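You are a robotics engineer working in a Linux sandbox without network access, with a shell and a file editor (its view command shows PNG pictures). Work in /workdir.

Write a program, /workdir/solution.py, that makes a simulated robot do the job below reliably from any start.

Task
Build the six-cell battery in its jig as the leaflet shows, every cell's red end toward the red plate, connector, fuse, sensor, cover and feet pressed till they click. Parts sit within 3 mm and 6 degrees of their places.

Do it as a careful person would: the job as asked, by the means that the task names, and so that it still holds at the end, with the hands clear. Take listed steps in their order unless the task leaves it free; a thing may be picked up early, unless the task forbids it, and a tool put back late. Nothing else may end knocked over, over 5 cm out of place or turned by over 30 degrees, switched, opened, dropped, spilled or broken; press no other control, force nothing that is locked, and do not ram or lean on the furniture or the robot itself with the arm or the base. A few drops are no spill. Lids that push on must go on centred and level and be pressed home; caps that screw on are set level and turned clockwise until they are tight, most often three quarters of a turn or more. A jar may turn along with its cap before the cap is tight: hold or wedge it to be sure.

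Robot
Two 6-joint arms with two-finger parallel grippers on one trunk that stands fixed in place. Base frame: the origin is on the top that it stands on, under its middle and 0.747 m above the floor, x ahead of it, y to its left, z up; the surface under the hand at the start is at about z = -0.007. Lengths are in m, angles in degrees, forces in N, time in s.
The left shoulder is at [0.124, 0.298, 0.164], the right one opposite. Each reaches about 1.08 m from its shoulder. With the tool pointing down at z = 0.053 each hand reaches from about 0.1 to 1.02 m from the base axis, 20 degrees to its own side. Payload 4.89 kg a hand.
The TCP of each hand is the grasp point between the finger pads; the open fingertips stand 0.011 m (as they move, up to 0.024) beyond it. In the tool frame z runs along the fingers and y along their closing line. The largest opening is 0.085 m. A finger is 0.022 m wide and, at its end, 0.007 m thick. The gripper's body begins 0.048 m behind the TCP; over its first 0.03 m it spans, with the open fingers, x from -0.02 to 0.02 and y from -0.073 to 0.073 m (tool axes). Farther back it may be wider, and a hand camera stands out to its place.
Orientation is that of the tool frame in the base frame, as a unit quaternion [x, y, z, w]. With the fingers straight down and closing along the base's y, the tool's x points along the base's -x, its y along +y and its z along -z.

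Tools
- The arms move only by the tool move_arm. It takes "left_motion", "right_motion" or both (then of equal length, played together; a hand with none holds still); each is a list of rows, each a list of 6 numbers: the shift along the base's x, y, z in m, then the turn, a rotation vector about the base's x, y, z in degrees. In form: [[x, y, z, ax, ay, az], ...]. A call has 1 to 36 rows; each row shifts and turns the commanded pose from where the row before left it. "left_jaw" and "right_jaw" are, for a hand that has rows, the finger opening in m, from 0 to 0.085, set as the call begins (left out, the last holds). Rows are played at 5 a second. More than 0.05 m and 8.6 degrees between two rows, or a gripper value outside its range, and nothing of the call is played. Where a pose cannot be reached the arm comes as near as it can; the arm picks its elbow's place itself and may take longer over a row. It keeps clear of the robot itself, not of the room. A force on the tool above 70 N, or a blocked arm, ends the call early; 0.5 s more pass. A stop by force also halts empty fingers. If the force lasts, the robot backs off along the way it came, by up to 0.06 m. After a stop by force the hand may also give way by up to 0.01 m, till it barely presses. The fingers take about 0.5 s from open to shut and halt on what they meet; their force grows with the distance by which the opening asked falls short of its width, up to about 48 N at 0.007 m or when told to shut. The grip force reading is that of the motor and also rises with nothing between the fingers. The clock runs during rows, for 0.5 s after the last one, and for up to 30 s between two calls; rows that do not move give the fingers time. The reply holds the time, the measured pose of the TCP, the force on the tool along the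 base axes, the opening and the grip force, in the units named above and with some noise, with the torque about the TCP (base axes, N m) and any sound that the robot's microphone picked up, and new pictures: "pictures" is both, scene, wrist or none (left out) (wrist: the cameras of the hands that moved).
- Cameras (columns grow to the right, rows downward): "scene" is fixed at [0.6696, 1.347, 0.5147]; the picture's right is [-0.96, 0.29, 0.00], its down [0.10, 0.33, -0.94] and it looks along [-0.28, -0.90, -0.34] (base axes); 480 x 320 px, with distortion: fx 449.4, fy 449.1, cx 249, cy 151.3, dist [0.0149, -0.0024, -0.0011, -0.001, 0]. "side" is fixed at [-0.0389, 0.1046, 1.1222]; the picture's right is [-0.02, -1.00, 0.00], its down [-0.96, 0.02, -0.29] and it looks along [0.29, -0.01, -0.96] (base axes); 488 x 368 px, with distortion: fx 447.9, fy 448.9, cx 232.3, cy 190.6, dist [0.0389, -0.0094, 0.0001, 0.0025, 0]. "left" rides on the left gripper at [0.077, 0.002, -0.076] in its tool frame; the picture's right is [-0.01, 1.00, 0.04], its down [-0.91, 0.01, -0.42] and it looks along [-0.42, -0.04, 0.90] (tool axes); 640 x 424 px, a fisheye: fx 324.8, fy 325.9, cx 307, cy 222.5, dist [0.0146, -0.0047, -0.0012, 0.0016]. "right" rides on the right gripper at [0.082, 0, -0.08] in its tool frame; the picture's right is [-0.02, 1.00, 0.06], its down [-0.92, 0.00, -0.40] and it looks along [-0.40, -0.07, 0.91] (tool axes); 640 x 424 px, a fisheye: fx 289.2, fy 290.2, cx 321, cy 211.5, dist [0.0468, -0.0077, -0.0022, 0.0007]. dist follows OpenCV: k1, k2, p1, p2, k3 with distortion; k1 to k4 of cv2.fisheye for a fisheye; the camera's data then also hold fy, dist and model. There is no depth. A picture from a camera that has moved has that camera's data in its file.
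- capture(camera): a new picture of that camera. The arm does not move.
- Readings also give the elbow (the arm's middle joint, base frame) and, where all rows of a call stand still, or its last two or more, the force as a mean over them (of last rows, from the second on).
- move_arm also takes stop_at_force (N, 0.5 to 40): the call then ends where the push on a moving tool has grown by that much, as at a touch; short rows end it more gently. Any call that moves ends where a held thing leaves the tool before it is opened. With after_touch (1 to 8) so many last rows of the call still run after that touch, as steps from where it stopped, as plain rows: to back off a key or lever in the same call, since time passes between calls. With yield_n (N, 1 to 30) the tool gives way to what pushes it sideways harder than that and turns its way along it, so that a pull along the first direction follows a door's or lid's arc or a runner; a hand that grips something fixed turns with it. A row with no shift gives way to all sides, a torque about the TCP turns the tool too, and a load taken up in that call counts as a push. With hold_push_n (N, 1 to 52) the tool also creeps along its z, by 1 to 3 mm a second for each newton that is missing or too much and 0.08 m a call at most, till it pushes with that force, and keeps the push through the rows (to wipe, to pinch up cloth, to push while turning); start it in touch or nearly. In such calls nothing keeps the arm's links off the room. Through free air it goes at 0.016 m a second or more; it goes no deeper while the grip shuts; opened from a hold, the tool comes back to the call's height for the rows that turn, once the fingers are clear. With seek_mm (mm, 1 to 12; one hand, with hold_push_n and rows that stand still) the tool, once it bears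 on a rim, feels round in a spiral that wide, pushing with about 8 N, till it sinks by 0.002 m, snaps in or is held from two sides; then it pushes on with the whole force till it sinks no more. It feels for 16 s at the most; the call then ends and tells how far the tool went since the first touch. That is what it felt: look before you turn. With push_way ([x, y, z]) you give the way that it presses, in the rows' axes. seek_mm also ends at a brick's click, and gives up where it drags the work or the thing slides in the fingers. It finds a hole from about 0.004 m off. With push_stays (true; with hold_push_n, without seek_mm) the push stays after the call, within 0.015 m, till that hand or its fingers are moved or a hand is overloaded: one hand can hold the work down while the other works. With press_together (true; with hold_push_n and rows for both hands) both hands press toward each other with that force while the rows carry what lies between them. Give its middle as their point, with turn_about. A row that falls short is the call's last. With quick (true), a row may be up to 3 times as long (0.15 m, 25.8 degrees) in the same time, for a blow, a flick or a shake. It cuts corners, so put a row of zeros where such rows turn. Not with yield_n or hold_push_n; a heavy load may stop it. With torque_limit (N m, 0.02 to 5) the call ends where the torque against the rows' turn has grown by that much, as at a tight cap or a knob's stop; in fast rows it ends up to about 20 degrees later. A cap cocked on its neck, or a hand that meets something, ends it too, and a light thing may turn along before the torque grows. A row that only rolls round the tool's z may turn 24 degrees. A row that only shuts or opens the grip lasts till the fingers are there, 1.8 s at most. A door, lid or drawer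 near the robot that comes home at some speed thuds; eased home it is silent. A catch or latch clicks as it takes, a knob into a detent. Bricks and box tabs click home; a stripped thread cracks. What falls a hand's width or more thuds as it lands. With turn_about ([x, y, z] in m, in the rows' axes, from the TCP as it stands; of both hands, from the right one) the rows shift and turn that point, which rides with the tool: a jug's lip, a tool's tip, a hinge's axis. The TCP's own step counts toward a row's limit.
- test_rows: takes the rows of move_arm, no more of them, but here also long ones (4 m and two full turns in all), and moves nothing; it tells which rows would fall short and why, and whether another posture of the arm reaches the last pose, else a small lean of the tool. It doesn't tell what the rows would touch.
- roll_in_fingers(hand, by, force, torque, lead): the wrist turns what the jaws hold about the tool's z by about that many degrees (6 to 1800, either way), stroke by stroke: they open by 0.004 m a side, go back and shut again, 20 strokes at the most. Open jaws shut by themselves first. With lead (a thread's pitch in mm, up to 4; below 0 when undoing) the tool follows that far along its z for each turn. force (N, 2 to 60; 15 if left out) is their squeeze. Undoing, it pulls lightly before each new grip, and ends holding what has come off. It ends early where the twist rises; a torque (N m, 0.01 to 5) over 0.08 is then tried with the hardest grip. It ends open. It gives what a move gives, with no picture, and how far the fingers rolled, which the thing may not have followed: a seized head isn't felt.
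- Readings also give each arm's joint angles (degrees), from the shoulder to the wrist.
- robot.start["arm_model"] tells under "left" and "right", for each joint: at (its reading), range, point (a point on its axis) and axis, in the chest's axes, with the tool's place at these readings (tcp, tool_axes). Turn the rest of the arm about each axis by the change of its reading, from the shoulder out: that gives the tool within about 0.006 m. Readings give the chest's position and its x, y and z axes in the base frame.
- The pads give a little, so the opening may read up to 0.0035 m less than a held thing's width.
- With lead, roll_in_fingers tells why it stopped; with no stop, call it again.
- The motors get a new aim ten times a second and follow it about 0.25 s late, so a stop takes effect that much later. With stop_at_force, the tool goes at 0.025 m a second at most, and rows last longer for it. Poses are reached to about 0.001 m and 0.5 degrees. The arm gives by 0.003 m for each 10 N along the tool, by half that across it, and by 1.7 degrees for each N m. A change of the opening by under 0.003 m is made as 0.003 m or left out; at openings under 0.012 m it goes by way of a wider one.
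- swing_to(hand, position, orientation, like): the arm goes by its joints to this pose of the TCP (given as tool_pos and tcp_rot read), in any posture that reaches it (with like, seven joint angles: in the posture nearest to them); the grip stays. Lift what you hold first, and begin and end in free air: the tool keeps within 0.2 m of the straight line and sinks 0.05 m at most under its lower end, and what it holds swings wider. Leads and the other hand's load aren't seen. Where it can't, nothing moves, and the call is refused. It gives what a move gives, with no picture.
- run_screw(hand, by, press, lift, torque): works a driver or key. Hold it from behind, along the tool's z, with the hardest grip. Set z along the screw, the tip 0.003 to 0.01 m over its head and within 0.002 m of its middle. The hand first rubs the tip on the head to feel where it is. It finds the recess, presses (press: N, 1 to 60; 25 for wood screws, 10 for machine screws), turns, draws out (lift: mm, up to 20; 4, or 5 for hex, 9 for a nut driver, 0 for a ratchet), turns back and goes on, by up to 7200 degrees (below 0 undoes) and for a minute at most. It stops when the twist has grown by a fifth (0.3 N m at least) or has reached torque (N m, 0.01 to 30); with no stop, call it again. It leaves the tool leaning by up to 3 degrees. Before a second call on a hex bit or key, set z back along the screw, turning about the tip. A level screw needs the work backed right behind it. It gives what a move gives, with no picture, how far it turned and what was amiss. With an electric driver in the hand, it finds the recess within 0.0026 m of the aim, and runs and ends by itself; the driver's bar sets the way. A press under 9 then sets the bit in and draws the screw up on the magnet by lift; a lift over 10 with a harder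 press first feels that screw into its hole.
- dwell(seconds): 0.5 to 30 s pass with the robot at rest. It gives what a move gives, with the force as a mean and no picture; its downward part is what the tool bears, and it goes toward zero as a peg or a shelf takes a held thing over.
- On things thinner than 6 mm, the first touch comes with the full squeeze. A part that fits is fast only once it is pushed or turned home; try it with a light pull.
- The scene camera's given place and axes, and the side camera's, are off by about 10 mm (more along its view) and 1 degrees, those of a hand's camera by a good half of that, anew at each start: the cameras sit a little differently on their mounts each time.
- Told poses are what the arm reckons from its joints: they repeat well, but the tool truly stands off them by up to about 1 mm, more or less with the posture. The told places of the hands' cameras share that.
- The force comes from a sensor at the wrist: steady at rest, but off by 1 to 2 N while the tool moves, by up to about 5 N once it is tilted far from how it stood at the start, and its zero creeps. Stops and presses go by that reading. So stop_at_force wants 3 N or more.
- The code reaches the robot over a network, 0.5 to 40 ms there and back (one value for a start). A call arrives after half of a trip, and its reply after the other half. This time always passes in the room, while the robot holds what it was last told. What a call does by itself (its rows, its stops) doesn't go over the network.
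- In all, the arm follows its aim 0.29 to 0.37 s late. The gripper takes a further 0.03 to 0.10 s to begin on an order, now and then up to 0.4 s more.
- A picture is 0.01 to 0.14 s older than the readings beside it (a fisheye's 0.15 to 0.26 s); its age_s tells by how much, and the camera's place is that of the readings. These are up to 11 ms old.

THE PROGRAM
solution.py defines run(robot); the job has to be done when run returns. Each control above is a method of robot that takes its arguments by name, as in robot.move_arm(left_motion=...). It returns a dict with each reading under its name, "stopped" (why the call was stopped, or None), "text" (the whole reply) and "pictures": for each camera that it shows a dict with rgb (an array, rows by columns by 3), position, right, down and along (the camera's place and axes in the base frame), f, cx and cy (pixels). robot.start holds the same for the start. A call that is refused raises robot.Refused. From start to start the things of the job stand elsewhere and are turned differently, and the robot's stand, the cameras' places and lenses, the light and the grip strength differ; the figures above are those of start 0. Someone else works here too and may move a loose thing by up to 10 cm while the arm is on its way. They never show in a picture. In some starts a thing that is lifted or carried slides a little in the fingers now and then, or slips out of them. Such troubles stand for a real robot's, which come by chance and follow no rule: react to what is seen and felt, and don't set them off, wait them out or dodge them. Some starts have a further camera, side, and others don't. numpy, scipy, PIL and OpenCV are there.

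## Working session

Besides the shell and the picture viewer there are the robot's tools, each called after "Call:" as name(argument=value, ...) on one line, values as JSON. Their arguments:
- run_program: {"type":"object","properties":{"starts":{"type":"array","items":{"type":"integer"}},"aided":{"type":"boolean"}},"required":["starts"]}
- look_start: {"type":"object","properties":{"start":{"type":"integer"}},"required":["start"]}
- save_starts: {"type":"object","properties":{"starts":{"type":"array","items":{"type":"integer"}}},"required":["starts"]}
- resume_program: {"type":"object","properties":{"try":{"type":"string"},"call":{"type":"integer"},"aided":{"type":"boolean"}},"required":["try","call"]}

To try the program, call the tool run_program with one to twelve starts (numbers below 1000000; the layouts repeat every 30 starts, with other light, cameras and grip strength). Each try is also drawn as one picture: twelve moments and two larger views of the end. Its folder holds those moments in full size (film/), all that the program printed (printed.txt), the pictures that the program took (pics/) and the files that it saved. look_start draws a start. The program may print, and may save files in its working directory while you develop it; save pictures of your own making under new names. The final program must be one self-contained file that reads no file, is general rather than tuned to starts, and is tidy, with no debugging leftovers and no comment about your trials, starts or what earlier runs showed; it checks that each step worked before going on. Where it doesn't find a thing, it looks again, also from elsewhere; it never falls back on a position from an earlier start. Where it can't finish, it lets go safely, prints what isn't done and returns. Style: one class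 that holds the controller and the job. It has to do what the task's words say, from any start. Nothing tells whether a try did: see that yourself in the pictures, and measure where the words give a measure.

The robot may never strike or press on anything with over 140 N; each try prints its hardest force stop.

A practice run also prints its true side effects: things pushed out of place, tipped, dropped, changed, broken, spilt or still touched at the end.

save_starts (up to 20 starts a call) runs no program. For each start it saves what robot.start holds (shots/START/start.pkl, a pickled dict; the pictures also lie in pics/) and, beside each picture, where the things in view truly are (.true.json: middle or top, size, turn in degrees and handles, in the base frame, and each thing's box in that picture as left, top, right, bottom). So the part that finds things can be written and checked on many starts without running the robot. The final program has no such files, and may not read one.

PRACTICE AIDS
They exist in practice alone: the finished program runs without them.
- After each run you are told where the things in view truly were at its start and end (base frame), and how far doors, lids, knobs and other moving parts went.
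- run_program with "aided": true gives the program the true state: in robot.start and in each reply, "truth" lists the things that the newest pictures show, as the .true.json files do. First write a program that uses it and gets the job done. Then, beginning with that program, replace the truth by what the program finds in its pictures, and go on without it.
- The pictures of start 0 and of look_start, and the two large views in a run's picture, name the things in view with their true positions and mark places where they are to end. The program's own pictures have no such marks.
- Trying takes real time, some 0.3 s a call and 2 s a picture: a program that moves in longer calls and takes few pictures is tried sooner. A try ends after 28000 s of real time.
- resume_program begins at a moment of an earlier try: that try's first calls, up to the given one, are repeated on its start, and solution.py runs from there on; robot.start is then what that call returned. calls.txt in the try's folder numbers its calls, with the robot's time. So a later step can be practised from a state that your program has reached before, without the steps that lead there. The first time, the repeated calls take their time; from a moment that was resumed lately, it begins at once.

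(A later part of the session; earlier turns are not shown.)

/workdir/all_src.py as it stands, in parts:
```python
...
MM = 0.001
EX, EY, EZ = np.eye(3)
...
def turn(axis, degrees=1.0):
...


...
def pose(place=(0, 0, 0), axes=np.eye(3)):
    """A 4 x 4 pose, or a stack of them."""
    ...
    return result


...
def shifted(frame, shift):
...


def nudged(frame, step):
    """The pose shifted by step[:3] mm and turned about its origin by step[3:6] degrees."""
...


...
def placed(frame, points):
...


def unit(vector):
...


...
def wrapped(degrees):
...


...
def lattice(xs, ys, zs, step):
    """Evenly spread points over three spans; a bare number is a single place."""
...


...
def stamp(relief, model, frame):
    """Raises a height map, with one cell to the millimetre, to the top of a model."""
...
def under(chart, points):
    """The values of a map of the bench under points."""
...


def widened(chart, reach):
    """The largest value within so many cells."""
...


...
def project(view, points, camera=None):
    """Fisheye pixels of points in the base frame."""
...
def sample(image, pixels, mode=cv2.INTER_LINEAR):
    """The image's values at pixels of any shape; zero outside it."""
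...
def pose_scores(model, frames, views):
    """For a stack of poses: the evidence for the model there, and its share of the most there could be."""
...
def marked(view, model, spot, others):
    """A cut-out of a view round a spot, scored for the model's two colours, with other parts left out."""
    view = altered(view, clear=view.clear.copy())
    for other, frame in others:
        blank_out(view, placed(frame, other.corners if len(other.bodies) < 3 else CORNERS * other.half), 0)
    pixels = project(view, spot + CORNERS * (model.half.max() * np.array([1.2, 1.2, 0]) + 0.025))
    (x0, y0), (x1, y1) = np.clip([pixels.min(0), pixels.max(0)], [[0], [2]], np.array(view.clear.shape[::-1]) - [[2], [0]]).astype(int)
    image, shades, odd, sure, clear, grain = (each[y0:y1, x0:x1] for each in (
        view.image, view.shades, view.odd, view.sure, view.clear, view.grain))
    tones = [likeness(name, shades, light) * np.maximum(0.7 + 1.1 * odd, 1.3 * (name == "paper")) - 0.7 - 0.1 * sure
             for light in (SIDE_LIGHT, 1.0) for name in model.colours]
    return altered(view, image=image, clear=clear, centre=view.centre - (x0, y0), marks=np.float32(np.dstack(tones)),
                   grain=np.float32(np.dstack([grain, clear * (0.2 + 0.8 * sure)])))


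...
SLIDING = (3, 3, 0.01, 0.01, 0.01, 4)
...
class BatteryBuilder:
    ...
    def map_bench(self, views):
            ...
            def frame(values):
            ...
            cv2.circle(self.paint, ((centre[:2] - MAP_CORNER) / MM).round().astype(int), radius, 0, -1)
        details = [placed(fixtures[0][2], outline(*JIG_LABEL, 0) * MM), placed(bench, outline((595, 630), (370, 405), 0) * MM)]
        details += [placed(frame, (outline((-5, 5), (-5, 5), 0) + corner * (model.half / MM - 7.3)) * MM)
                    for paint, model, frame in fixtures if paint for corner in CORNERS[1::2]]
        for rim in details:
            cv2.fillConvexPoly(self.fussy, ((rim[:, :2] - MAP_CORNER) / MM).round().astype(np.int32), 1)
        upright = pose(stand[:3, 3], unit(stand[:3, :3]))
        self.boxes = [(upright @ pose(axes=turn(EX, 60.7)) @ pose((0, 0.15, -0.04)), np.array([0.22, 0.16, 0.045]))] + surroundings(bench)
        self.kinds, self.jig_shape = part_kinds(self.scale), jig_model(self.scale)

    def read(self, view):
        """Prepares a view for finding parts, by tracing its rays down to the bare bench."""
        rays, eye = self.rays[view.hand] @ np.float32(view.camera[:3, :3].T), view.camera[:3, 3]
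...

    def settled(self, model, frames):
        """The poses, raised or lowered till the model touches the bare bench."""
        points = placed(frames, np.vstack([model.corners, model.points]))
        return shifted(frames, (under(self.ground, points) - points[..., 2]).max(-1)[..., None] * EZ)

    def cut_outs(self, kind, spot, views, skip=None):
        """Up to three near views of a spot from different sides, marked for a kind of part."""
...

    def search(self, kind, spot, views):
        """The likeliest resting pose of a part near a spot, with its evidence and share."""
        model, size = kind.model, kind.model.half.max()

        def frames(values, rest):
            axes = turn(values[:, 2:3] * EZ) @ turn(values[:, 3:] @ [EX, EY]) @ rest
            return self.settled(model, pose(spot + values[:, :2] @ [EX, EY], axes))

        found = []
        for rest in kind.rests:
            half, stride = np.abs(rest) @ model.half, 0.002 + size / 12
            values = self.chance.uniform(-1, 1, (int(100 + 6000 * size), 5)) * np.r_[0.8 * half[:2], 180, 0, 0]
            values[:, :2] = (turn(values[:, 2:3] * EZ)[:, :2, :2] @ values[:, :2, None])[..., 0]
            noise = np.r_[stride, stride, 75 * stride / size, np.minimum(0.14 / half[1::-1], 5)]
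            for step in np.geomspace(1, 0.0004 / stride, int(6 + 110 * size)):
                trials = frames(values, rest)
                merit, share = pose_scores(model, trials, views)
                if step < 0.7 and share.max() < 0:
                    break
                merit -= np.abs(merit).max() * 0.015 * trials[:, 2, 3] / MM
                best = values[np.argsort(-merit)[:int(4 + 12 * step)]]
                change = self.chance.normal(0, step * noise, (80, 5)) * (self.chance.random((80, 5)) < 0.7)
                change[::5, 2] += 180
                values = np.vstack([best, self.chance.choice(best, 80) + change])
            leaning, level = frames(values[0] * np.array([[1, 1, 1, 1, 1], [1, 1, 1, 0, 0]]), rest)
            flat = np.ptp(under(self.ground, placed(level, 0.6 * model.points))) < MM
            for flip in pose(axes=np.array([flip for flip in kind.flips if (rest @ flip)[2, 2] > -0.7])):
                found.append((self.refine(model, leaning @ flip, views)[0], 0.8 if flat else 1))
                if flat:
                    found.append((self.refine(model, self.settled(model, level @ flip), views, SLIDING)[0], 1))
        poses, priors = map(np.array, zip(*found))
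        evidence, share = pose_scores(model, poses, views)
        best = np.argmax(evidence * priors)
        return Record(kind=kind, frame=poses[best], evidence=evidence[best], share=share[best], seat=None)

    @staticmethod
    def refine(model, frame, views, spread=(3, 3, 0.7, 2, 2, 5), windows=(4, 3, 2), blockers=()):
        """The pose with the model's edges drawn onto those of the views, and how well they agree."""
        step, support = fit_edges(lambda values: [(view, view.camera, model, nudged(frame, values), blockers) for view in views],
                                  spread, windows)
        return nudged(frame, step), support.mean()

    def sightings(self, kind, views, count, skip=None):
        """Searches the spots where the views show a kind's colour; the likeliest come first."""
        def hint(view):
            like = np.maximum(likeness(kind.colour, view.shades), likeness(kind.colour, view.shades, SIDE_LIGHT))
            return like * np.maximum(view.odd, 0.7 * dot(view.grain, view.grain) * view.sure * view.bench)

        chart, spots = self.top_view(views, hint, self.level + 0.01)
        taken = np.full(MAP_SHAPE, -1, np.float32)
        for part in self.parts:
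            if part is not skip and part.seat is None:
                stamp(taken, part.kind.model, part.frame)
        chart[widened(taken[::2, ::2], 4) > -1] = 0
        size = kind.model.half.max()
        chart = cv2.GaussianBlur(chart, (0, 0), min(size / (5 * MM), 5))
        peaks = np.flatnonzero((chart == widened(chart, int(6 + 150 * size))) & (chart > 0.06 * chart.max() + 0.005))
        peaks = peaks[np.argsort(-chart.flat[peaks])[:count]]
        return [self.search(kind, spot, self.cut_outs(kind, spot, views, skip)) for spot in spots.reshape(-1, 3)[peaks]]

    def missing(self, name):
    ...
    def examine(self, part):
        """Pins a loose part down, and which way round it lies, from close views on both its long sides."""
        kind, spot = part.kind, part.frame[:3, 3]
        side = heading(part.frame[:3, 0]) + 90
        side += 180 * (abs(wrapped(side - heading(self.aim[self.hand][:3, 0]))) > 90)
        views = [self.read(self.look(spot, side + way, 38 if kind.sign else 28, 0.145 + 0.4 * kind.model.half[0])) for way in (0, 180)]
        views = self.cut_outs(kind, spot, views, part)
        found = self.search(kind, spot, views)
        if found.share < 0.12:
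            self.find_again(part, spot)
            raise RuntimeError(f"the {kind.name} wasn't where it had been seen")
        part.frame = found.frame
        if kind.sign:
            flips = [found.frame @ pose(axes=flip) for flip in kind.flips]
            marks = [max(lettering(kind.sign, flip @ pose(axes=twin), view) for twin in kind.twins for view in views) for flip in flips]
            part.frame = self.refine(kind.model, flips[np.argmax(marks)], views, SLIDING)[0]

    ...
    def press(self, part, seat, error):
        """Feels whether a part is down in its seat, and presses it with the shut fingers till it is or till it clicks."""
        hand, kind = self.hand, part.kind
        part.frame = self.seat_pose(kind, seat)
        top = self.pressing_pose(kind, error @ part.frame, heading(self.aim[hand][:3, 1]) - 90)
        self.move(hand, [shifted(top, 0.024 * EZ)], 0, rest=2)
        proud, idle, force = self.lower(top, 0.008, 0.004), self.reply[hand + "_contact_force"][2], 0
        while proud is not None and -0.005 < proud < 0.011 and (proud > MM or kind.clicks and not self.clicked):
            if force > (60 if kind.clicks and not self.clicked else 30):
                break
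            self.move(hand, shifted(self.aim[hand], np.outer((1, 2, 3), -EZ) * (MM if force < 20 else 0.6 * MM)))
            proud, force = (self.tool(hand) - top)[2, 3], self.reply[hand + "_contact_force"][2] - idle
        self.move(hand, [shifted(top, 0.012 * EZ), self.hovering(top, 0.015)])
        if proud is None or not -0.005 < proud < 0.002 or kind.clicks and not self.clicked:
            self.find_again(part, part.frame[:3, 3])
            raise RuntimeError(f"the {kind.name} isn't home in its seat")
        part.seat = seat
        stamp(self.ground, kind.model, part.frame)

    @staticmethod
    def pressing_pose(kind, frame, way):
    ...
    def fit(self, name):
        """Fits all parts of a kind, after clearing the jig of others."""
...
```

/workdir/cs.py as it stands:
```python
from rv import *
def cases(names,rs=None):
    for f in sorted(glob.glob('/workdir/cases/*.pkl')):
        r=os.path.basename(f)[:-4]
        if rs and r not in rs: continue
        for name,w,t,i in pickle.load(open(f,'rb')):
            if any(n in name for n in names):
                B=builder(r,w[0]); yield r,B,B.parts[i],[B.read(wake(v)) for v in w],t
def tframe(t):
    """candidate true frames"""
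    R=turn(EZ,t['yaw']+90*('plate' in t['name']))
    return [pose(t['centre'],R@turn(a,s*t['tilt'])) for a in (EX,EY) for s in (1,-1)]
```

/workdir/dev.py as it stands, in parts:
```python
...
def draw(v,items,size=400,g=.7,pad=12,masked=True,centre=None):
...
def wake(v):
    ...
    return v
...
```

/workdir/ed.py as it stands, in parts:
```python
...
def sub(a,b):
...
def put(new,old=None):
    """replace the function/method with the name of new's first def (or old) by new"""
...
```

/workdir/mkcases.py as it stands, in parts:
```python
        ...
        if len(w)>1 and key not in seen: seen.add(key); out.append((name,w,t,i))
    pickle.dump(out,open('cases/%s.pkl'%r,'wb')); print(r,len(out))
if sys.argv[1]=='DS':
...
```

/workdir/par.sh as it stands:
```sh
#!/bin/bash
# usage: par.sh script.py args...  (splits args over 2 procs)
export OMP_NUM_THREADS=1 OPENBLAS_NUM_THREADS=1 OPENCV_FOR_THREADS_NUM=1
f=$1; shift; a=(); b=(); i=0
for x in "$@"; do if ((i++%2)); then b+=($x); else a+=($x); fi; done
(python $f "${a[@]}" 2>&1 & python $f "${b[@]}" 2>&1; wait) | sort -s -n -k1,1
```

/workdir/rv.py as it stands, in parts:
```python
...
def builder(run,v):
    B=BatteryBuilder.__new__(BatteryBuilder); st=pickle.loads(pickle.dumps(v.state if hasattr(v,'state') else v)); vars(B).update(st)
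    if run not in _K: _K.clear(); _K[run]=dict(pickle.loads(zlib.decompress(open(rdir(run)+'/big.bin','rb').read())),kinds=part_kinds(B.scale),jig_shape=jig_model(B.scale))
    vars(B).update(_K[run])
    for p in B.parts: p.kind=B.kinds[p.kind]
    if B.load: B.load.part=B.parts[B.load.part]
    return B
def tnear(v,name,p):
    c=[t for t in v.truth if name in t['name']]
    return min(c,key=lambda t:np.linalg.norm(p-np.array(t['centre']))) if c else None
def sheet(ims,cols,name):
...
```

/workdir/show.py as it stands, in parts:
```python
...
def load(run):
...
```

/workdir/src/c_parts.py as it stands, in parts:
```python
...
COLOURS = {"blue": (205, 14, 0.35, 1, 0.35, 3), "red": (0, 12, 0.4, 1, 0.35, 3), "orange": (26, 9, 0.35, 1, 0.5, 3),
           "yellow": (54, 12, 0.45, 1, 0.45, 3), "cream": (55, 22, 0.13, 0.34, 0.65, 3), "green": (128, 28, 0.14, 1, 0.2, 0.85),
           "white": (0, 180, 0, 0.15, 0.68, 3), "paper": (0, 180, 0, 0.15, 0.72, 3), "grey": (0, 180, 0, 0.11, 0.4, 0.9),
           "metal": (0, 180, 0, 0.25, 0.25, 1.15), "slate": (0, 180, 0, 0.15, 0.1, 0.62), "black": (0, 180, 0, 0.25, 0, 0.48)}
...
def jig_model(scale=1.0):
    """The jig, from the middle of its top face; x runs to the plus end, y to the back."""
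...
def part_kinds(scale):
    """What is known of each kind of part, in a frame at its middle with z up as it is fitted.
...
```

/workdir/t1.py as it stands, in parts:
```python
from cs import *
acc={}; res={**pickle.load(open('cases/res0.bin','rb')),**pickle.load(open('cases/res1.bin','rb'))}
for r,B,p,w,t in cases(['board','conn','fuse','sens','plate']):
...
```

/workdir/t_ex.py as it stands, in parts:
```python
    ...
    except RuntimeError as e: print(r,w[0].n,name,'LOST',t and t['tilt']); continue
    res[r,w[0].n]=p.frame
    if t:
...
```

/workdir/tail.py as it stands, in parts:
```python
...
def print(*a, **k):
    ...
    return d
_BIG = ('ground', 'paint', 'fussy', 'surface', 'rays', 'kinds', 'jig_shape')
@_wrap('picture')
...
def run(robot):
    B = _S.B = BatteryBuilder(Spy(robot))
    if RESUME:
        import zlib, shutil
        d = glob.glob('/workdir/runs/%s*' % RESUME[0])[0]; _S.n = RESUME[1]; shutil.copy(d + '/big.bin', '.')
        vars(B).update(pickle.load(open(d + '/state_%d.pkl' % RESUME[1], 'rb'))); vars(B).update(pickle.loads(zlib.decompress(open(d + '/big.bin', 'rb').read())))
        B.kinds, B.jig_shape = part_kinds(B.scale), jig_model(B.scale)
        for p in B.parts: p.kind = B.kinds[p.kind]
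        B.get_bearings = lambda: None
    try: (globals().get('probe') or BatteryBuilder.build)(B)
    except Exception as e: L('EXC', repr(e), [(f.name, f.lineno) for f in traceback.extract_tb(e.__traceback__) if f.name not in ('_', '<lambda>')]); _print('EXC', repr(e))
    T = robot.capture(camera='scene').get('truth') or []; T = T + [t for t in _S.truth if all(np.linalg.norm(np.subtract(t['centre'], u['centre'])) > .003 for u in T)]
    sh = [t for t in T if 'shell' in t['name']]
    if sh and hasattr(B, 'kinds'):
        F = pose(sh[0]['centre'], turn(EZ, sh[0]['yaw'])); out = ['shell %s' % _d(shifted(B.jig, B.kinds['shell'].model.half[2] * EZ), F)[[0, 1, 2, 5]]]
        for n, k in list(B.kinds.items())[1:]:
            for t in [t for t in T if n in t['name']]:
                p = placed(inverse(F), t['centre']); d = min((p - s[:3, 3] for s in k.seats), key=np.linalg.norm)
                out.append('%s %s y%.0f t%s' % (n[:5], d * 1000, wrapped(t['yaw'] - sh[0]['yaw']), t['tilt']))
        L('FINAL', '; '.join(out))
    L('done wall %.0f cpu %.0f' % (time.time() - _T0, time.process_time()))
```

```bash
cd /workdir && ./par.sh t_ex.py 0 1 | cut -c1-130
```

```text
000_start31 28 shell d [-0.5 -8.8  1. ] tilt 0 true 0 yaw 0 up [-0. -0.  1.]
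000_start31 34 link plate d [-0.4 -1.7  1.6] tilt 11 true 0 yaw -180 up [ 0.  -0.2  1. ]
000_start33 59 shell d [ 3.1  6.6 -0.9] tilt 0 true 0 yaw -0 up [0. 0. 1.]
000_start35 24 board d [ 4.4 -1.   0.3] tilt 0 true 0 yaw -0 up [-0. -0.  1.]
000_start35 64 minus plate d [3.5 1.9 0.8] tilt 0 true 0 yaw -179 up [0. 0. 1.]
000_start40 36 fuse d [-0.5 -0.6  2.3] tilt 90 true 108 yaw 0 up [-0.  1. -0.]
000_start40 60 link plate d [-13.2 -21.6  -6.1] tilt 90 true 0 yaw 18 up [-0.  1.  0.]
000_start30 36 link plate d [ 1.6  2.3 -0.3] tilt 0 true 0 yaw -0 up [ 0. -0.  1.]
000_start34 42 board d [ 0.4 -0.4 -3.1] tilt 4 true 8 yaw -1 up [-0.1  0.   1. ]
000_start34 60 shell d [-2.2 -5.8  0.5] tilt 0 true 0 yaw 0 up [ 0. -0.  1.]
000_start34 64 link plate d [-1.1  0.  -0.7] tilt 11 true 0 yaw 180 up [0.  0.2 1. ]
000_start36 28 link plate d [ 0.7 -2.3  0.7] tilt 0 true 0 yaw -179 up [ 0. -0.  1.]
000_start36 50 cell d [-1.9  0.9  3.3] tilt 0 true 130 yaw -1 up [-0. -0.  1.]
000_start38 34 shell d [-1.3  2.4  0.3] tilt 1 true 2 yaw -1 up [-0. -0.  1.]
000_start41 28 link plate d [ 1.8 -0.2  1.5] tilt 12 true 0 yaw -1 up [0.1 0.2 1. ]
000_start41 60 fuse d [1.7 0.5 0.5] tilt 101 true 83 yaw 0 up [-0.   1.  -0.2]
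013_start30 76 shell d [-6.2  3.6  1.4] tilt 2 true 2 yaw 0 up [0. 0. 1.]
013_start30 208 link plate d [ 1.6 -0.6 -1.2] tilt 9 true 0 yaw -0 up [ 0.  -0.2  1. ]
013_start35 226 board d [-1.2  0.9 -1.8] tilt 100 true 0 yaw 0 up [ 0.   1.  -0.2]
013_start32 179 link plate d [ 0.7  0.6 -0.3] tilt 90 true 90 yaw 154 up [0. 1. 0.]
015_start33 122 link plate d [-0.3 -0.1 -3. ] tilt 90 true 0 yaw 6 up [ 0.  1. -0.]
015_start33 142 link plate d [-0.8 -1.3 -6. ] tilt 90 true 0 yaw -2 up [ 0.  1. -0.]
015_start33 465 connector d [-1.1  0.6 -1. ] tilt 7 true 180 yaw 180 up [-0.  -0.1  1. ]
015_start33 791 connector d [ 0.9 -0.4 -1.2] tilt 6 true 180 yaw -180 up [-0.   0.1  1. ]
015_start35 502 sensor LOST None
015_start44 253 minus plate LOST 0
015_start44 264 minus plate LOST None
015_start44 301 minus plate LOST None
015_start44 312 minus plate LOST None
015_start44 325 minus plate LOST None
015_start44 343 minus plate LOST None
015_start44 354 minus plate LOST None
015_start44 505 minus plate LOST None
015_start44 612 minus plate LOST None
015_start44 623 minus plate LOST None
015_start51 353 fuse d [ 0.8  0.2 -0.3] tilt 90 true 90 yaw -89 up [-0.  1. -0.]
015_start51 486 sensor d [-0.5 -0.2 -0.7] tilt 180 true 0 yaw 2 up [-0. -0. -1.]
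015_start32 335 connector LOST None
015_start32 435 fuse d [-0.3  0.9 -0.1] tilt 90 true 90 yaw 89 up [0. 1. 0.]
015_start34 275 board d [ 2.4  0.6 -5.5] tilt 95 true 8 yaw 176 up [ 0.   1.  -0.1]
015_start34 378 board LOST None
015_start34 421 board LOST None
015_start34 587 connector d [-0.5 -0.4 -3.5] tilt 9 true 39 yaw -168 up [ 0.1 -0.1  1. ]
015_start36 273 board LOST None
015_start36 284 board d [-1.2 -2.1  0.5] tilt 100 true 100 yaw 0 up [ 0.   1.  -0.2]
015_start36 459 connector d [-0.4 -0.7 -3.9] tilt 90 true 24 yaw 131 up [ 1. -0. -0.]
015_start36 513 connector LOST 10
015_start36 645 fuse d [-1.5 -4.3 -6.6] tilt 6 true 5 yaw 177 up [0.1 0.1 1. ]
015_start36 1082 cell LOST None
015_start36 1151 cell d [-0.1 -0.7 -5.8] tilt 5 true 9 yaw 4 up [ 0.1 -0.1  1. ]
015_start36 1205 cell d [-0.8 -0.  -4.4] tilt 5 true 24 yaw 9 up [ 0.1 -0.   1. ]
015_start36 1530 cell d [-2.5  0.4 -1.6] tilt 19 true 48 yaw 9 up [ 0.1 -0.3  0.9]
015_start36 1725 cell d [ 3.  -1.5 -8.8] tilt 0 true 9 yaw -5 up [-0.  0.  1.]
015_start36 1785 cell d [ 0.4 -1.5 -8.8] tilt 0 true 27 yaw 2 up [0. 0. 1.]
015_start36 1990 cell d [ 2.6 -1.7 -7.8] tilt 0 true 27 yaw -4 up [0. 0. 1.]
015_start36 2021 cell d [ 2.7 -1.1 -8.8] tilt 0 true 38 yaw 5 up [-0.  0.  1.]
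015_start36 2050 cell d [ 2.  -0.9 -7.8] tilt 0 true 39 yaw 7 up [-0.  0.  1.]
015_start48 179 link plate d [0.3 0.  0.5] tilt 89 true 95 yaw 114 up [-0.1  1.   0. ]
015_start48 650 cell d [-0.6  0.6  2.8] tilt 0 true 6 yaw 1 up [ 0. -0.  1.]
015_start48 668 cell d [-0.3  0.2  2.5] tilt 0 true 13 yaw 1 up [0. 0. 1.]
999 177 cases 160s
999 189 cases 165s
```

```bash
cd /workdir && cat > t_dg.py <<'P'
"""t_dg.py half : for listed bad cases compare found pose with refined true pose"""
from cs import *
BAD={'000_start31':(28,34),'000_start33':(59,),'000_start35':(24,64),'000_start40':(36,60),'000_start30':(36,),'000_start34':(42,60,64),'000_start36':(28,50),'000_start41':(28,60),'013_start30':(76,208),'013_start35':(226,),'013_start32':(179,),'015_start33':(122,142),'015_start34':(275,),'015_start48':(179,650)}
half=int(sys.argv[1]); rs=sorted(BAD)[half::2]; res={**pickle.load(open('cases/res0.bin','rb')),**pickle.load(open('cases/res1.bin','rb'))}
for f in rs:
  for name,w,t,i in pickle.load(open('cases/%s.pkl'%f,'rb')):
    if w[0].n not in BAD[f]: continue
    B=builder(f,w[0]); p=B.parts[i]; w=[B.read(wake(v)) for v in w]; k=p.kind
    vs=B.cut_outs(k,p.frame[:3,3],w,p)
    def sc(F):
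        e,s=pose_scores(k.model,F[None],vs); return e[0],s[0],B.refine(k.model,F,vs,windows=())[1]
    c=[B.refine(k.model,F,vs,(1,1,1,3,3,3))[0] for F in tframe(t)+[pose(t['centre'],turn(EZ,t['yaw']))]]
    best=max(c,key=lambda F:sc(F)[0]*sc(F)[2]); pr=B.refine(k.model,p.frame,vs,(3,3,2,4,4,5),(6,4,3,2))[0]
    print(f,w[0].n,name[:6],' | '.join('%s %.0f %.2f %.2f d%.1f'%(n,*sc(F),np.linalg.norm(F[:3,3]-t['centre'])*1000) for n,F in (('found',res[f,w[0].n]),('true',best),('prior',pr))))
P
./par.sh t_dg.py 0 1
```

```text
000_start30 36 link p found 427 0.42 0.69 d2.9 | true 541 0.54 0.82 d1.1 | prior 540 0.53 0.82 d1.1
000_start33 59 shell found 12137 0.65 0.41 d7.3 | true 13653 0.72 0.83 d1.1 | prior 13656 0.72 0.83 d1.1
000_start35 24 board found 1199 0.40 0.64 d4.5 | true 1268 0.42 0.74 d0.6 | prior 1267 0.42 0.74 d0.6
000_start35 64 minus  found 450 0.42 0.56 d4.1 | true 296 0.27 0.59 d1.1 | prior 261 0.29 0.65 d3.1
000_start40 36 fuse found 297 0.54 0.51 d2.4 | true 418 0.73 0.76 d0.5 | prior 359 0.62 0.70 d2.0
000_start40 60 link p found 305 0.27 0.24 d26.0 | true 283 0.35 0.67 d1.4 | prior 280 0.35 0.66 d2.2
000_start31 28 shell found 11589 0.70 0.60 d8.9 | true 12204 0.73 0.82 d1.8 | prior 12191 0.73 0.82 d1.8
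000_start31 34 link p found 562 0.61 0.72 d2.4 | true 498 0.45 0.68 d0.8 | prior 577 0.63 0.75 d1.7
000_start34 42 board found 730 0.24 0.62 d3.1 | true 955 0.32 0.74 d1.0 | prior 766 0.25 0.69 d0.9
000_start34 60 shell found 9494 0.46 0.69 d6.2 | true 9865 0.48 0.83 d0.7 | prior 9863 0.48 0.83 d0.7
000_start34 64 link p found 590 0.53 0.67 d1.3 | true 566 0.50 0.69 d1.7 | prior 549 0.49 0.57 d1.3
000_start36 28 link p found 505 0.47 0.56 d2.5 | true 589 0.56 0.76 d0.8 | prior 580 0.54 0.77 d0.9
000_start36 50 cell found 1075 0.57 0.60 d4.0 | true 1425 0.73 0.87 d1.4 | prior 1295 0.69 0.86 d1.5
000_start41 28 link p found 367 0.35 0.51 d2.3 | true 417 0.40 0.60 d1.5 | prior 419 0.40 0.60 d1.6
000_start41 60 fuse found 404 0.67 0.58 d1.8 | true 443 0.75 0.74 d1.2 | prior 435 0.73 0.75 d1.1
013_start30 76 shell found 14377 0.69 0.64 d7.3 | true 15017 0.72 0.80 d1.3 | prior 14988 0.72 0.80 d1.3
013_start30 208 link p found 595 0.57 0.70 d2.1 | true 539 0.51 0.76 d1.6 | prior 590 0.57 0.71 d2.2
013_start35 226 board found 975 0.27 0.47 d2.3 | true 1442 0.43 0.62 d1.0 | prior 1424 0.42 0.60 d1.1
013_start32 179 link p found 508 0.37 0.65 d0.9 | true -11 -0.01 0.32 d0.5 | prior 510 0.37 0.65 d0.9
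015_start34 275 board found 663 0.18 0.49 d6.0 | true 1146 0.34 0.80 d0.8 | prior 1190 0.35 0.80 d0.8
015_start33 122 link p found 564 0.43 0.46 d3.0 | true 477 0.42 0.66 d0.8 | prior 555 0.43 0.50 d3.6
015_start33 142 link p found 534 0.42 0.55 d6.2 | true 518 0.46 0.64 d1.2 | prior 518 0.46 0.64 d1.3
015_start48 179 link p found 818 0.61 0.68 d0.6 | true 65 0.06 0.38 d0.4 | prior 849 0.63 0.71 d0.3
015_start48 650 cell found 1208 0.66 0.62 d2.9 | true 1437 0.75 0.87 d1.2 | prior 1410 0.74 0.88 d1.4
```

```bash
cd /workdir && python - <<'P'
from ed import *
put('''
    def search(self, kind, spot, views):
        """For each way in which a kind of part can rest, its likeliest rough poses near a spot."""
        model, size = kind.model, kind.model.half.max()

        def frames(values, rest):
            axes = turn(values[:, 2:3] * EZ) @ turn(values[:, 3:] @ [EX, EY]) @ rest
            return self.settled(model, pose(spot + values[:, :2] @ [EX, EY], axes))

        found = []
        for rest in kind.rests:
            half, stride = np.abs(rest) @ model.half, 0.002 + size / 12
            values = self.chance.uniform(-1, 1, (int(100 + 6000 * size), 5)) * np.r_[0.8 * half[:2], 180, 0, 0]
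            values[:, :2] = (turn(values[:, 2:3] * EZ)[:, :2, :2] @ values[:, :2, None])[..., 0]
            noise = np.r_[stride, stride, 75 * stride / size, np.minimum(0.14 / half[1::-1], 5)]
            for step in np.geomspace(1, 0.0004 / stride, int(6 + 110 * size)):
                trials = frames(values, rest)
                merit, share = pose_scores(model, trials, views)
                if step < 0.7 and share.max() < 0:
                    break
                merit -= np.abs(merit).max() * 0.015 * trials[:, 2, 3] / MM
                best = values[np.argsort(-merit)[:int(4 + 12 * step)]]
                change = self.chance.normal(0, step * noise, (80, 5)) * (self.chance.random((80, 5)) < 0.7)
                change[::5, 2] += 180
                values = np.vstack([best, self.chance.choice(best, 80) + change])
            found += [frames(values[:1], rest)[0] @ pose(axes=flip) for flip in kind.flips if (rest @ flip)[2, 2] > -0.7]
        return found

    def levelled(self, kind, frame):
        """The nearest pose in which a part rests on level ground; None where the ground under it is uneven."""
        ups = np.array([(rest @ flip @ twin)[2] for rest in kind.rests for flip in kind.flips for twin in (np.eye(3), turn(EZ, 180))])
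        up = frame[:3, :3] @ ups[np.argmax(ups @ frame[2, :3])]
        level = nudged(frame, np.r_[0, 0, 0, unit(np.cross(up, EZ)) * np.degrees(np.arccos(min(up[2], 1)))])
        heights = under(self.ground, placed(level, 0.6 * kind.model.points))
        return shifted(level, (heights.max() - placed(level, kind.model.corners)[:, 2].min()) * EZ) if np.ptp(heights) < MM else None

    def identify(self, kind, guesses, views, hops=0):
        """The part at the best of some poses once they are fitted; hops are further guesses made round the best."""
        model, found = kind.model, []
        jumps = np.r_[np.minimum(1 + 0.1 * model.half / MM, 7), np.minimum(0.15 / model.half[[1, 0, 0]], 8)]
        for guess in list(guesses) + [None] * hops:
            if guess is None:
                guess = found[0].frame @ nudged(pose(), self.chance.normal(0, jumps) * (self.chance.random(6) < (0.8, 0.4, 0.4, 0.4, 0.3, 0.3)))
            fits = [self.refine(model, guess, views)]
            level = self.levelled(kind, fits[0][0])
            if level is not None:
                fits = [(fits[0][0], 0.75 * fits[0][1]), self.refine(model, level, views, SLIDING)]
            for (frame, support), evidence, share in zip(fits, *pose_scores(model, np.array([fit[0] for fit in fits]), views)):
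                found.append(Record(kind=kind, frame=frame, evidence=evidence * support, share=share, seat=None))
            found.sort(key=lambda part: -part.evidence)
        return found[0]
''')
sub("spread=(3, 3, 0.7, 2, 2, 5), windows=(4, 3, 2), blockers=()):","spread=(3, 3, 1.5, 4, 4, 5), windows=(5, 3, 2), blockers=()):")
sub('''        return [self.search(kind, spot, self.cut_outs(kind, spot, views, skip)) for spot in spots.reshape(-1, 3)[peaks]]
''','''        for spot in spots.reshape(-1, 3)[peaks]:
            near = self.cut_outs(kind, spot, views, skip)
            yield self.identify(kind, self.search(kind, spot, near), near)
''')
sub("        found = self.search(kind, spot, views)\n","        found = self.identify(kind, self.search(kind, spot, views) + [part.frame], views, 14)\n")
P
sed -i "s/res\[r,w\[0\].n\]=p.frame/res[r,w[0].n]=p.frame\n    if r=='015_start36' and w[0].n>1000 or w[0].n==179: continue/" t_ex.py
./par.sh t_ex.py 0 1 | grep -v "LOST None" | cut -c1-130
```

```text
000_start31 34 link plate d [-1.2 -1.1 -0.4] tilt 10 true 0 yaw -180 up [ 0.  -0.2  1. ]
000_start35 64 minus plate d [3.5 1.9 0.8] tilt 0 true 0 yaw -179 up [-0.  0.  1.]
000_start37 21 connector d [-0.5  0.1  0.6] tilt 82 true 90 yaw 177 up [0.  1.  0.1]
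000_start37 63 link plate d [-0.5  0.6 -2.2] tilt 2 true 0 yaw -180 up [-0.  0.  1.]
000_start40 60 link plate d [ 1.2  0.7 -2.1] tilt 7 true 0 yaw 0 up [ 0.1 -0.   1. ]
000_start30 34 shell d [0.9 0.8 1.9] tilt 3 true 2 yaw 0 up [0. 0. 1.]
000_start32 58 link plate d [ 0.9  1.3 -0.5] tilt 12 true 0 yaw -180 up [ 0.  -0.2  1. ]
000_start34 64 link plate d [-1.2  0.  -1. ] tilt 12 true 0 yaw 180 up [0.  0.2 1. ]
000_start38 20 minus plate d [ 0.3  0.6 -2.2] tilt 1 true 0 yaw 0 up [ 0. -0.  1.]
000_start38 30 link plate d [ 1.   0.6 -2. ] tilt 1 true 0 yaw -0 up [0. 0. 1.]
000_start41 24 link plate d [ 1.4 -0.3 -2.1] tilt 6 true 0 yaw -1 up [ 0.  -0.1  1. ]
013_start30 208 link plate d [ 1.6 -0.6 -1.4] tilt 10 true 0 yaw -0 up [ 0.  -0.2  1. ]
015_start33 122 link plate d [-0.9 -2.4 -6. ] tilt 90 true 0 yaw -0 up [-0.  1.  0.]
015_start33 142 link plate d [-0.6 -1.4 -6. ] tilt 90 true 0 yaw -1 up [ 0.  1. -0.]
015_start33 465 connector d [-1.1  0.5 -1. ] tilt 7 true 180 yaw -180 up [ 0.  -0.1  1. ]
015_start33 791 connector d [ 1.1 -0.5 -0.4] tilt 11 true 180 yaw 180 up [0.  0.2 1. ]
015_start44 253 minus plate LOST 0
015_start51 353 fuse d [ 0.8  0.1 -0.3] tilt 90 true 90 yaw -89 up [-0.  1. -0.]
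015_start32 435 fuse d [-0.3  0.9 -0.1] tilt 90 true 90 yaw 89 up [0. 1. 0.]
015_start34 587 connector d [-0.5 -0.4 -3.4] tilt 9 true 39 yaw -169 up [ 0.1 -0.1  1. ]
015_start36 147 link plate d [0.8 0.7 0.5] tilt 12 true 0 yaw -0 up [0.  0.2 1. ]
015_start36 645 fuse d [-0.7 -1.  -0.3] tilt 98 true 5 yaw -27 up [-1.   0.1 -0.1]
999 177 cases 220s
999 189 cases 224s
```

```bash
cd /workdir && cat > sc.py <<'P'
"""sc.py run:n ... [-t] : raw crop + overlay (found, or -t true pose) of examine cases"""
from cs import *
res={**pickle.load(open('cases/res0.bin','rb')),**pickle.load(open('cases/res1.bin','rb'))}; ims=[]
for a in sys.argv[1:]:
    if a[0]=='-': continue
    f,n=a.split(':'); f=f[:3]+'_start'+f[4:]
    for name,w,t,i in pickle.load(open('cases/%s.pkl'%f,'rb')):
        if w[0].n!=int(n): continue
        B=builder(f,w[0]); p=B.parts[i]; w=[wake(v) for v in w]; k=p.kind; F=res.get((f,w[0].n),p.frame)
        if '-t' in sys.argv: F=B.refine(k.model,tframe(t)[0],w,(.7,.7,.5,.1,.1,1))[0]
        for v in w: ims+=[draw(v,[],300,centre=(k.model,F),g=1.3 if 'link' in name else .7),draw(v,[(k.model,F)],300,g=1.3 if 'link' in name else .7)]
sheet(ims,4,'x')
P
python sc.py 000_31:34 000_34:64 015_33:142 000_35:64 -t
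```

```text
(no output)
```

View /workdir/v/x.png

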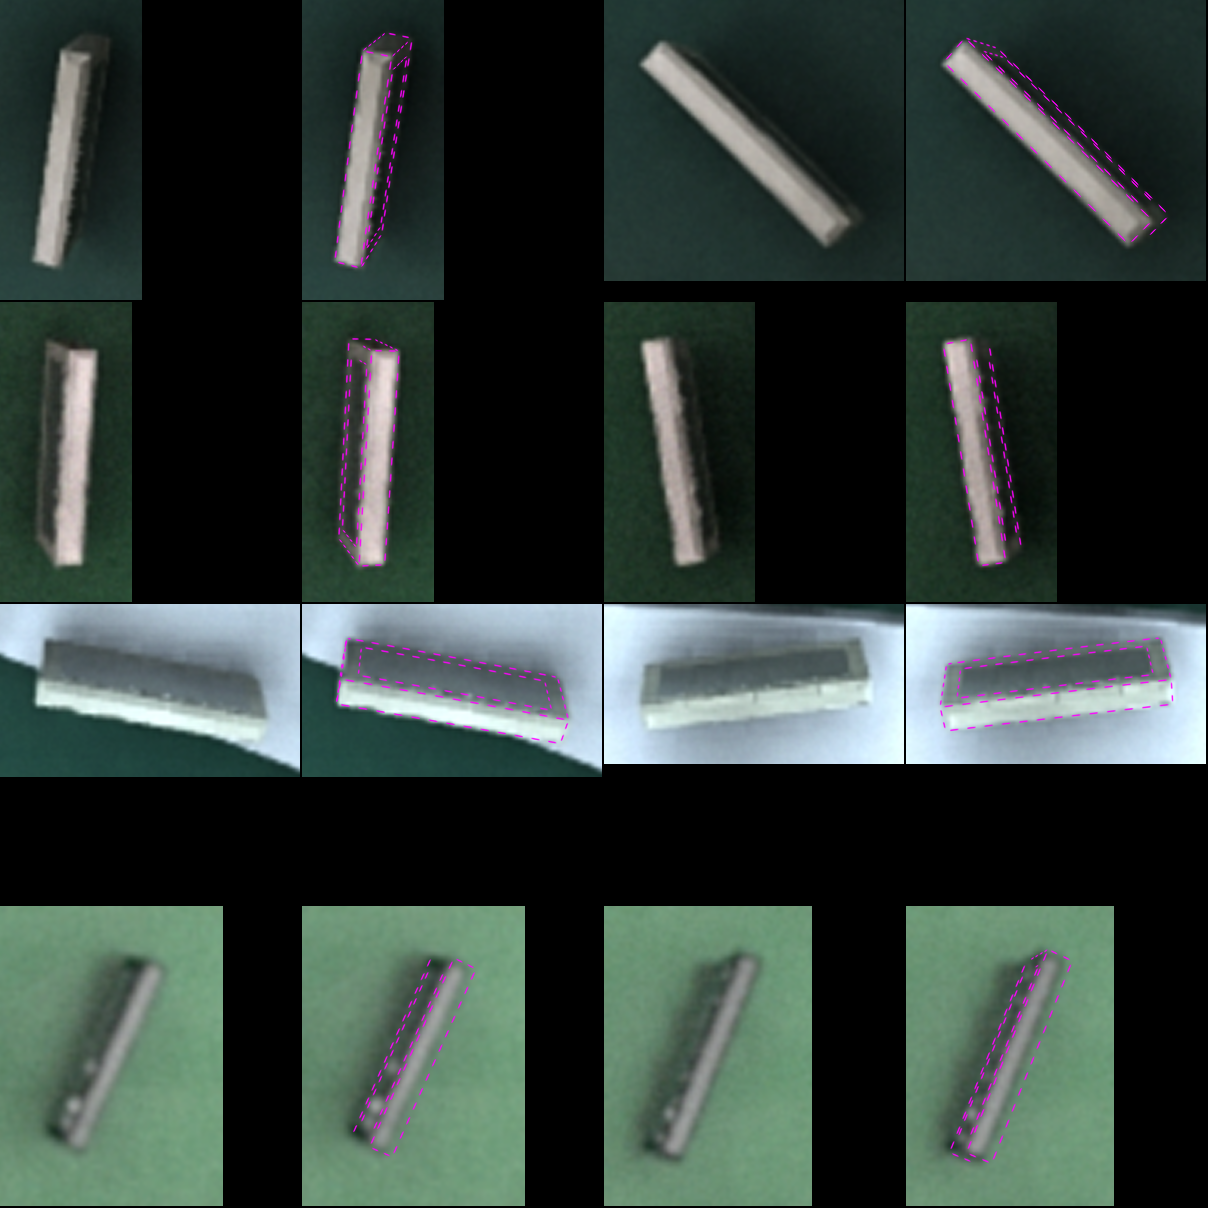

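```bash
cd /workdir && python - <<'P'
from ed import *
put('''
def likeness(name, shades, light=1.0, shadow=1.0):
    """How well hue, saturation and brightness agree with a named colour, from 0 to 1; shadow may dim and tint it further."""
    hue, latitude, dullest, richest, darkest, brightest = COLOURS[name]
    hues, saturations, values = shades[..., 0], shades[..., 1], shades[..., 2] / light
    misfit = (np.maximum(np.abs(wrapped(hues - hue)) - latitude, 0) / 7) ** 2
    misfit += ((saturations - np.clip(saturations, dullest, richest / shadow)) / (0.05 + 0.12 * dullest)) ** 2
    misfit += (np.log(values / np.clip(values, darkest * shadow, brightest)) / 0.28) ** 2
    return np.exp(-misfit / 2)
''')
sub("tones = [likeness(name, shades, light) *","tones = [likeness(name, shades, light, light) *")
P
N=plate,board ./par.sh t_ex.py 0 1 | grep -v "LOST None" | cut -c1-130; cat t_find.py
```

```text
000_start32 58 link plate d [ 0.9  1.3 -0.5] tilt 12 true 0 yaw -180 up [ 0.  -0.2  1. ]
000_start34 64 link plate d [-1.2  0.  -1.1] tilt 12 true 0 yaw 180 up [0.  0.2 1. ]
000_start38 30 link plate d [ 1.   0.6 -2. ] tilt 1 true 0 yaw -0 up [0. 0. 1.]
000_start41 24 link plate d [ 1.4 -0.3 -2.1] tilt 6 true 0 yaw -1 up [ 0.  -0.1  1. ]
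000_start31 34 link plate d [-1.2 -1.1 -0.4] tilt 10 true 0 yaw -180 up [ 0.  -0.2  1. ]
000_start35 54 plus plate d [-0.1 -0.1 -2.3] tilt 2 true 0 yaw -180 up [0. 0. 1.]
000_start35 64 minus plate d [3.6 1.9 0.8] tilt 0 true 0 yaw 0 up [-0. -0.  1.]
000_start40 60 link plate d [ 1.2  0.7 -2.2] tilt 7 true 0 yaw 0 up [ 0.1 -0.   1. ]
013_start30 208 link plate d [ 1.6 -0.6 -1.4] tilt 10 true 0 yaw -0 up [ 0.  -0.2  1. ]
015_start36 147 link plate d [0.9 0.6 0.4] tilt 13 true 0 yaw -0 up [0.  0.2 1. ]
015_start33 142 link plate d [-0.4 -1.4 -6. ] tilt 90 true 0 yaw -1 up [ 0.  1. -0.]
015_start44 253 minus plate LOST 0
999 67 cases 129s
999 67 cases 129s
from dev import *
NAMES={'battery shell':'shell','battery cover':'cover','battery cell':'cell','protection board':'board','battery connector':'connector','thermal fuse':'fuse','heat sensor':'sensor'}
def short(n): return NAMES.get(n,'foot' if 'foot' in n else n)
ORDER=("cover","shell","cell","plus plate","connector","sensor","fuse","board","minus plate","link plate","foot")
def setup(s):
    vs=data(s)[1]; w=[wake(v) for v in vs if v.tag in('survey','jig')]; sv=[v for v in w if v.tag=='survey']
    B=BatteryBuilder(Record(start=pickle.load(open('/workdir/shots/0/start.pkl','rb'))))
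    for h in SIDE: B.learn_camera([v for v in sv if v.hand==h])
    B.calibrate(w,B.spot_jig(sv))
    for v in vs:
        if not hasattr(v,'image'): v.told=shifted(v.told,B.offset[v.hand]); v.tool=shifted(v.tool,B.offset[v.hand]); v.camera=v.told@B.mount[v.hand]
    B.rest=[]
    B.map_bench(w)
    for v in w: B.read(v)
    T={}
    for v in vs:
        for t in v.truth or []: T[(t['name'],)+tuple(np.round(np.array(t['centre'][:2])/.01))]=t
    return B,w,vs,list(T.values())
def match(p,T):
    c=[t for t in T if short(t['name'])==p.kind.name]
    return min([np.linalg.norm(p.frame[:3,3]-t['centre'])*1000 for t in c] or [-1])
def report(B,w,T,s):
    out=[]; ims=[]
    for n in ORDER:
        k=B.kinds[n]; f=[p for p in B.parts if p.kind is k]
        nxt=max([q.share for q in B.rest if q.kind is k and not any(overlap(q,p) for p in B.parts)] or [0])
        riv=max([(q.evidence/p.evidence,q.kind.name[:4]) for p in f for q in B.rest if q.kind is not k and overlap(p,q) and q.evidence<4*p.evidence] or [(0,'')])
        out.append((n[:4]+' %.2f'%min([p.share for p in f] or [0])+''.join('!%d'%match(p,T) for p in f if match(p,T)>3.5 and n!='foot')+' MISS'*B.missing(n)+('/%.2f'%nxt if nxt else '')+(' (%.2f %s)'%riv if riv[0]>.8 else '')).replace('0.','.'))
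        for p in f: ims.append(draw(B.cut_outs(k,p.frame[:3,3],w,p)[0],[(k.model,p.frame)],150,.8,6))
    cv2.imwrite(f'v/f{s}.png',mont(ims,9)); return ' | '.join(out)
if __name__=='__main__':
  for s in (map(int,sys.argv[1:])):
    B,w,vs,T=setup(s); w+=[B.read(wake(v)) for v in vs if v.tag[0]=='tray' and os.environ.get('TRAY')]; t0=time.time(); B.take_stock(w); print(s,'%.0fs'%(time.time()-t0),report(B,w,T,s),flush=True)
```

```bash
cd /workdir && python - <<'P'
from ed import *
put('''
    def settled(self, model, frames):
        """The poses, raised or lowered till the model touches the bare bench; the very rim of a step doesn't count."""
        points = placed(frames, np.vstack([model.corners, model.points]))
        return shifted(frames, (under(self.footing, points) - points[..., 2]).max(-1)[..., None] * EZ)
''')
put('''
    def levelled(self, kind, frame):
        """The nearest pose in which a part rests without leaning."""
        ups = np.array([(rest @ flip @ twin)[2] for rest in kind.rests for flip in kind.flips for twin in kind.twins])
        up = frame[:3, :3] @ ups[np.argmax(ups @ frame[2, :3])]
        return self.settled(kind.model, nudged(frame, np.r_[0, 0, 0, unit(np.cross(up, EZ)) * np.degrees(np.arccos(min(up[2], 1)))]))
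''')
put('''
    def identify(self, kind, guesses, views, hops=0):
        """The part at the best of some poses once they are fitted; hops are further guesses made round the best."""
        model, found = kind.model, []
        jumps = np.r_[np.minimum(1 + 0.1 * model.half / MM, 7), np.minimum(0.15 / model.half[[1, 0, 0]], 8)]
        for guess in list(guesses) + [None] * hops:
            if guess is None:
                guess = found[0].frame @ nudged(pose(), self.chance.normal(0, jumps) * (self.chance.random(6) < (0.8, 0.4, 0.4, 0.4, 0.3, 0.3)))
            free = self.refine(model, guess, views)
            level = self.refine(model, self.levelled(kind, free[0]), views, SLIDING)
            flat = np.ptp(under(self.ground, placed(level[0], model.points))) < MM
            fits = [(*level, 1), (*free, 0.5 if flat else 0.75)]
            if not flat:
                fits.append((*self.refine(model, self.settled(model, free[0]), views, SLIDING), 0.92))
            for (frame, support, odds), evidence, share in zip(fits, *pose_scores(model, np.array([fit[0] for fit in fits]), views)):
                found.append(Record(kind=kind, frame=frame, evidence=evidence * support * odds, share=share, seat=None))
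            found.sort(key=lambda part: -part.evidence)
        return found[0]
''')
sub('''        self.kinds, self.jig_shape = part_kinds(self.scale), jig_model(self.scale)

''','''        self.kinds, self.jig_shape = part_kinds(self.scale), jig_model(self.scale)
        self.footing = -widened(-self.ground, 1)

''')
sub('''        stamp(self.ground, kind.model, part.frame)
''','''        stamp(self.ground, kind.model, part.frame)
        self.footing = -widened(-self.ground, 1)
''')
sub("_BIG = ('ground', 'paint', 'fussy', 'surface', 'rays', 'kinds', 'jig_shape')","_BIG = ('ground', 'paint', 'fussy', 'surface', 'rays', 'kinds', 'jig_shape', 'footing')")
sub("        for p in B.parts: p.kind = B.kinds[p.kind]\n","""        for p in B.parts:
            p.kind = B.kinds[p.kind]
            if p.seat is not None: stamp(B.ground, p.kind.model, p.frame)
        B.footing = -widened(-B.ground, 1)
""")
s=open('rv.py').read()
s=s.replace("    for p in B.parts: p.kind=B.kinds[p.kind]\n","    B.ground=B.ground.copy()\n    for p in B.parts:\n        p.kind=B.kinds[p.kind]\n        if p.seat is not None: stamp(B.ground,p.kind.model,p.frame)\n    B.footing=-widened(-B.ground,1)\n")
open('rv.py','w').write(s)
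P
./par.sh t_ex.py 0 1 | grep -v "LOST None" | cut -c1-130
```

```text
000_start33 55 link plate d [-0.7  0.4 -5. ] tilt 82 true 0 yaw -1 up [0.  1.  0.1]
000_start35 64 minus plate d [3.6 1.9 0.8] tilt 0 true 0 yaw 0 up [-0. -0.  1.]
013_start30 208 link plate d [ 1.6 -0.6 -1.4] tilt 10 true 0 yaw -0 up [ 0.  -0.2  1. ]
015_start33 122 link plate d [-0.9 -2.4 -6. ] tilt 90 true 0 yaw -0 up [-0.  1. -0.]
015_start33 142 link plate d [-0.4 -1.4 -6. ] tilt 90 true 0 yaw -1 up [ 0.  1. -0.]
015_start33 465 connector d [ 0.   0.2 -0.7] tilt 0 true 180 yaw 180 up [ 0. -0.  1.]
015_start33 791 connector d [-0.2 -0.1 -0.7] tilt 0 true 180 yaw 180 up [0. 0. 1.]
015_start44 253 minus plate LOST 0
015_start51 353 fuse d [ 0.8  0.1 -0.3] tilt 90 true 90 yaw -89 up [-0.  1. -0.]
015_start51 486 sensor d [-0.5 -0.2 -0.7] tilt 180 true 0 yaw -178 up [ 0.  0. -1.]
015_start32 435 fuse d [-0.2  0.9 -0.1] tilt 90 true 90 yaw 89 up [0. 1. 0.]
015_start34 587 connector d [-2.3  0.2 -5.8] tilt 0 true 39 yaw -178 up [ 0. -0.  1.]
015_start34 647 connector d [3.2 0.9 0.8] tilt 84 true 0 yaw 1 up [0.  1.  0.1]
015_start36 459 connector d [-0.3  0.1  1.4] tilt 6 true 24 yaw -0 up [ 0.1 -0.   1. ]
999 177 cases 242s
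999 189 cases 251s
```

```bash
cd /workdir && cat > t_let.py <<'P'
from cs import *
res={**pickle.load(open('cases/res0.bin','rb')),**pickle.load(open('cases/res1.bin','rb'))}; out=[]
for f in sorted(glob.glob('/workdir/cases/*.pkl')):
    r=os.path.basename(f)[:-4]
    for name,w,t,i in pickle.load(open(f,'rb')):
        if name in('connector','fuse','sensor') and (r,w[0].n) in res:
            F=res[r,w[0].n]; vs=[]
            for v in w:
                wake(v); c=project(v,F[:3,3]).astype(int); lo=np.maximum(c-50,0)
                vs.append(Record(camera=v.camera,focal=v.focal,distortion=v.distortion,centre=v.centre-lo,image=v.image[lo[1]:lo[1]+100,lo[0]:lo[0]+100].copy(),clear=v.clear[lo[1]:lo[1]+100,lo[0]:lo[0]+100].copy()))
            out.append((r,w[0].n,name,F,w[0].state['scale'],vs,t))
pickle.dump(out,open('cases/let.bin','wb')); print(len(out))
P
python t_let.py; cat > t_let2.py <<'P'
from cs import *
D=pickle.load(open('cases/let.bin','rb'))
S={'connector':(lattice((-9,9),(-1.5,1.5),10.5,.6),np.vstack([lattice((11,12.3),(-1.5,1.5),10.5,.6)*[s,1,1] for s in(1,-1)]),EZ,(0,180),(-.5,-.5,0)),
 'fuse':(lattice((-3.6,3.6),3.95,(3.4,6.2),.6),lattice((-1.5,1.5),3.95,(-1.5,1.5),.6),EY,(0,90,180,270),(-1,0,1)),
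 'sensor':(lattice((-3.4,3.4),3.95,(3.8,6.2),.6),lattice((-3,3),3.95,(-1.5,1.5),.6),EY,(0,180),(-.5,-.5,0))}
for name,(band,flank,nrm,flips,wt) in S.items():
    rows=[]
    for r,n,nm,F,s,vs,t in D:
        if nm!=name: continue
        sc=[]
        for fl in flips:
            e=[]
            for tw in(0,180):
                G=F@pose(axes=turn(EY,fl)@turn(EZ,tw))
                for v in vs:
                    P=placed(G,band*s*MM); c=unit(v.camera[:3,3]-P[0])@G[:3,:3]@nrm; px=project(v,P)
                    if c>.25 and sample(v.clear,px).min()>0:
                        e.append((c,(np.log(sample(v.image,px)+25).mean(0)-np.log(np.median(sample(v.image,project(v,placed(G,flank*s*MM))),0)+25))@wt))
            sc.append(np.average([x[1] for x in e],weights=[x[0]**2 for x in e]) if e else np.nan)
        sc=sorted(sc,key=lambda x:-np.nan_to_num(x,nan=.0)); rows.append((round(abs(F[2,1])),sc[0],sc[1],r[:4]+r[9:],n))
    for ly in(0,1):
        R=sorted([x for x in rows if x[0]==ly],key=lambda x:np.nan_to_num(x[1])-np.nan_to_num(x[2]))
        print(name,'lying' if ly else 'standing',len(R),'median %.2f %.2f'%(np.nanmedian([x[1] for x in R]),np.nanmedian([x[2] for x in R]+[0])),' '.join('%s:%d(%.2f,%.2f)'%(x[3],x[4],x[1],x[2]) for x in R[:6]))
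P
python t_let2.py
```

```text
97
connector standing 14 median 0.10 -0.01 015_33:398(0.01,nan) 015_33:791(nan,-0.01) 015_33:465(nan,-0.01) 015_32:391(0.04,nan) 015_34:521(0.08,nan) 015_35:296(0.08,nan)
connector lying 28 median 0.10 0.00 000_30:38(nan,nan) 000_31:36(nan,nan) 000_37:21(nan,nan) 000_38:36(nan,nan) 015_35:272(0.00,0.00) 000_33:22(0.00,nan)
fuse standing 9 median 0.64 0.08 015_36:645(nan,nan) 013_30:454(0.47,0.07) 015_36:578(0.53,0.08) 015_51:397(0.67,0.21) 015_35:438(0.62,0.09) 013_35:368(0.57,0.04)
fuse lying 21 median 0.55 0.05 015_51:353(0.07,0.04) 000_36:56(0.37,0.04) 000_33:35(0.43,0.06) 013_30:434(0.44,0.05) 000_31:44(0.44,0.04) 015_36:553(0.50,0.07)
sensor standing 7 median 0.11 0.08 015_48:566(0.11,0.10) 015_35:535(0.12,0.12) 013_35:442(0.11,0.10) 013_30:512(0.08,0.07) 013_35:463(0.09,0.06) 015_36:1004(0.11,0.08)
sensor lying 18 median 0.15 0.00 015_51:464(0.12,0.02) 013_30:492(0.13,0.02) 015_35:513(0.15,0.03) 015_48:542(0.14,0.02) 000_35:28(0.15,0.01) 000_36:36(0.15,0.01)
```

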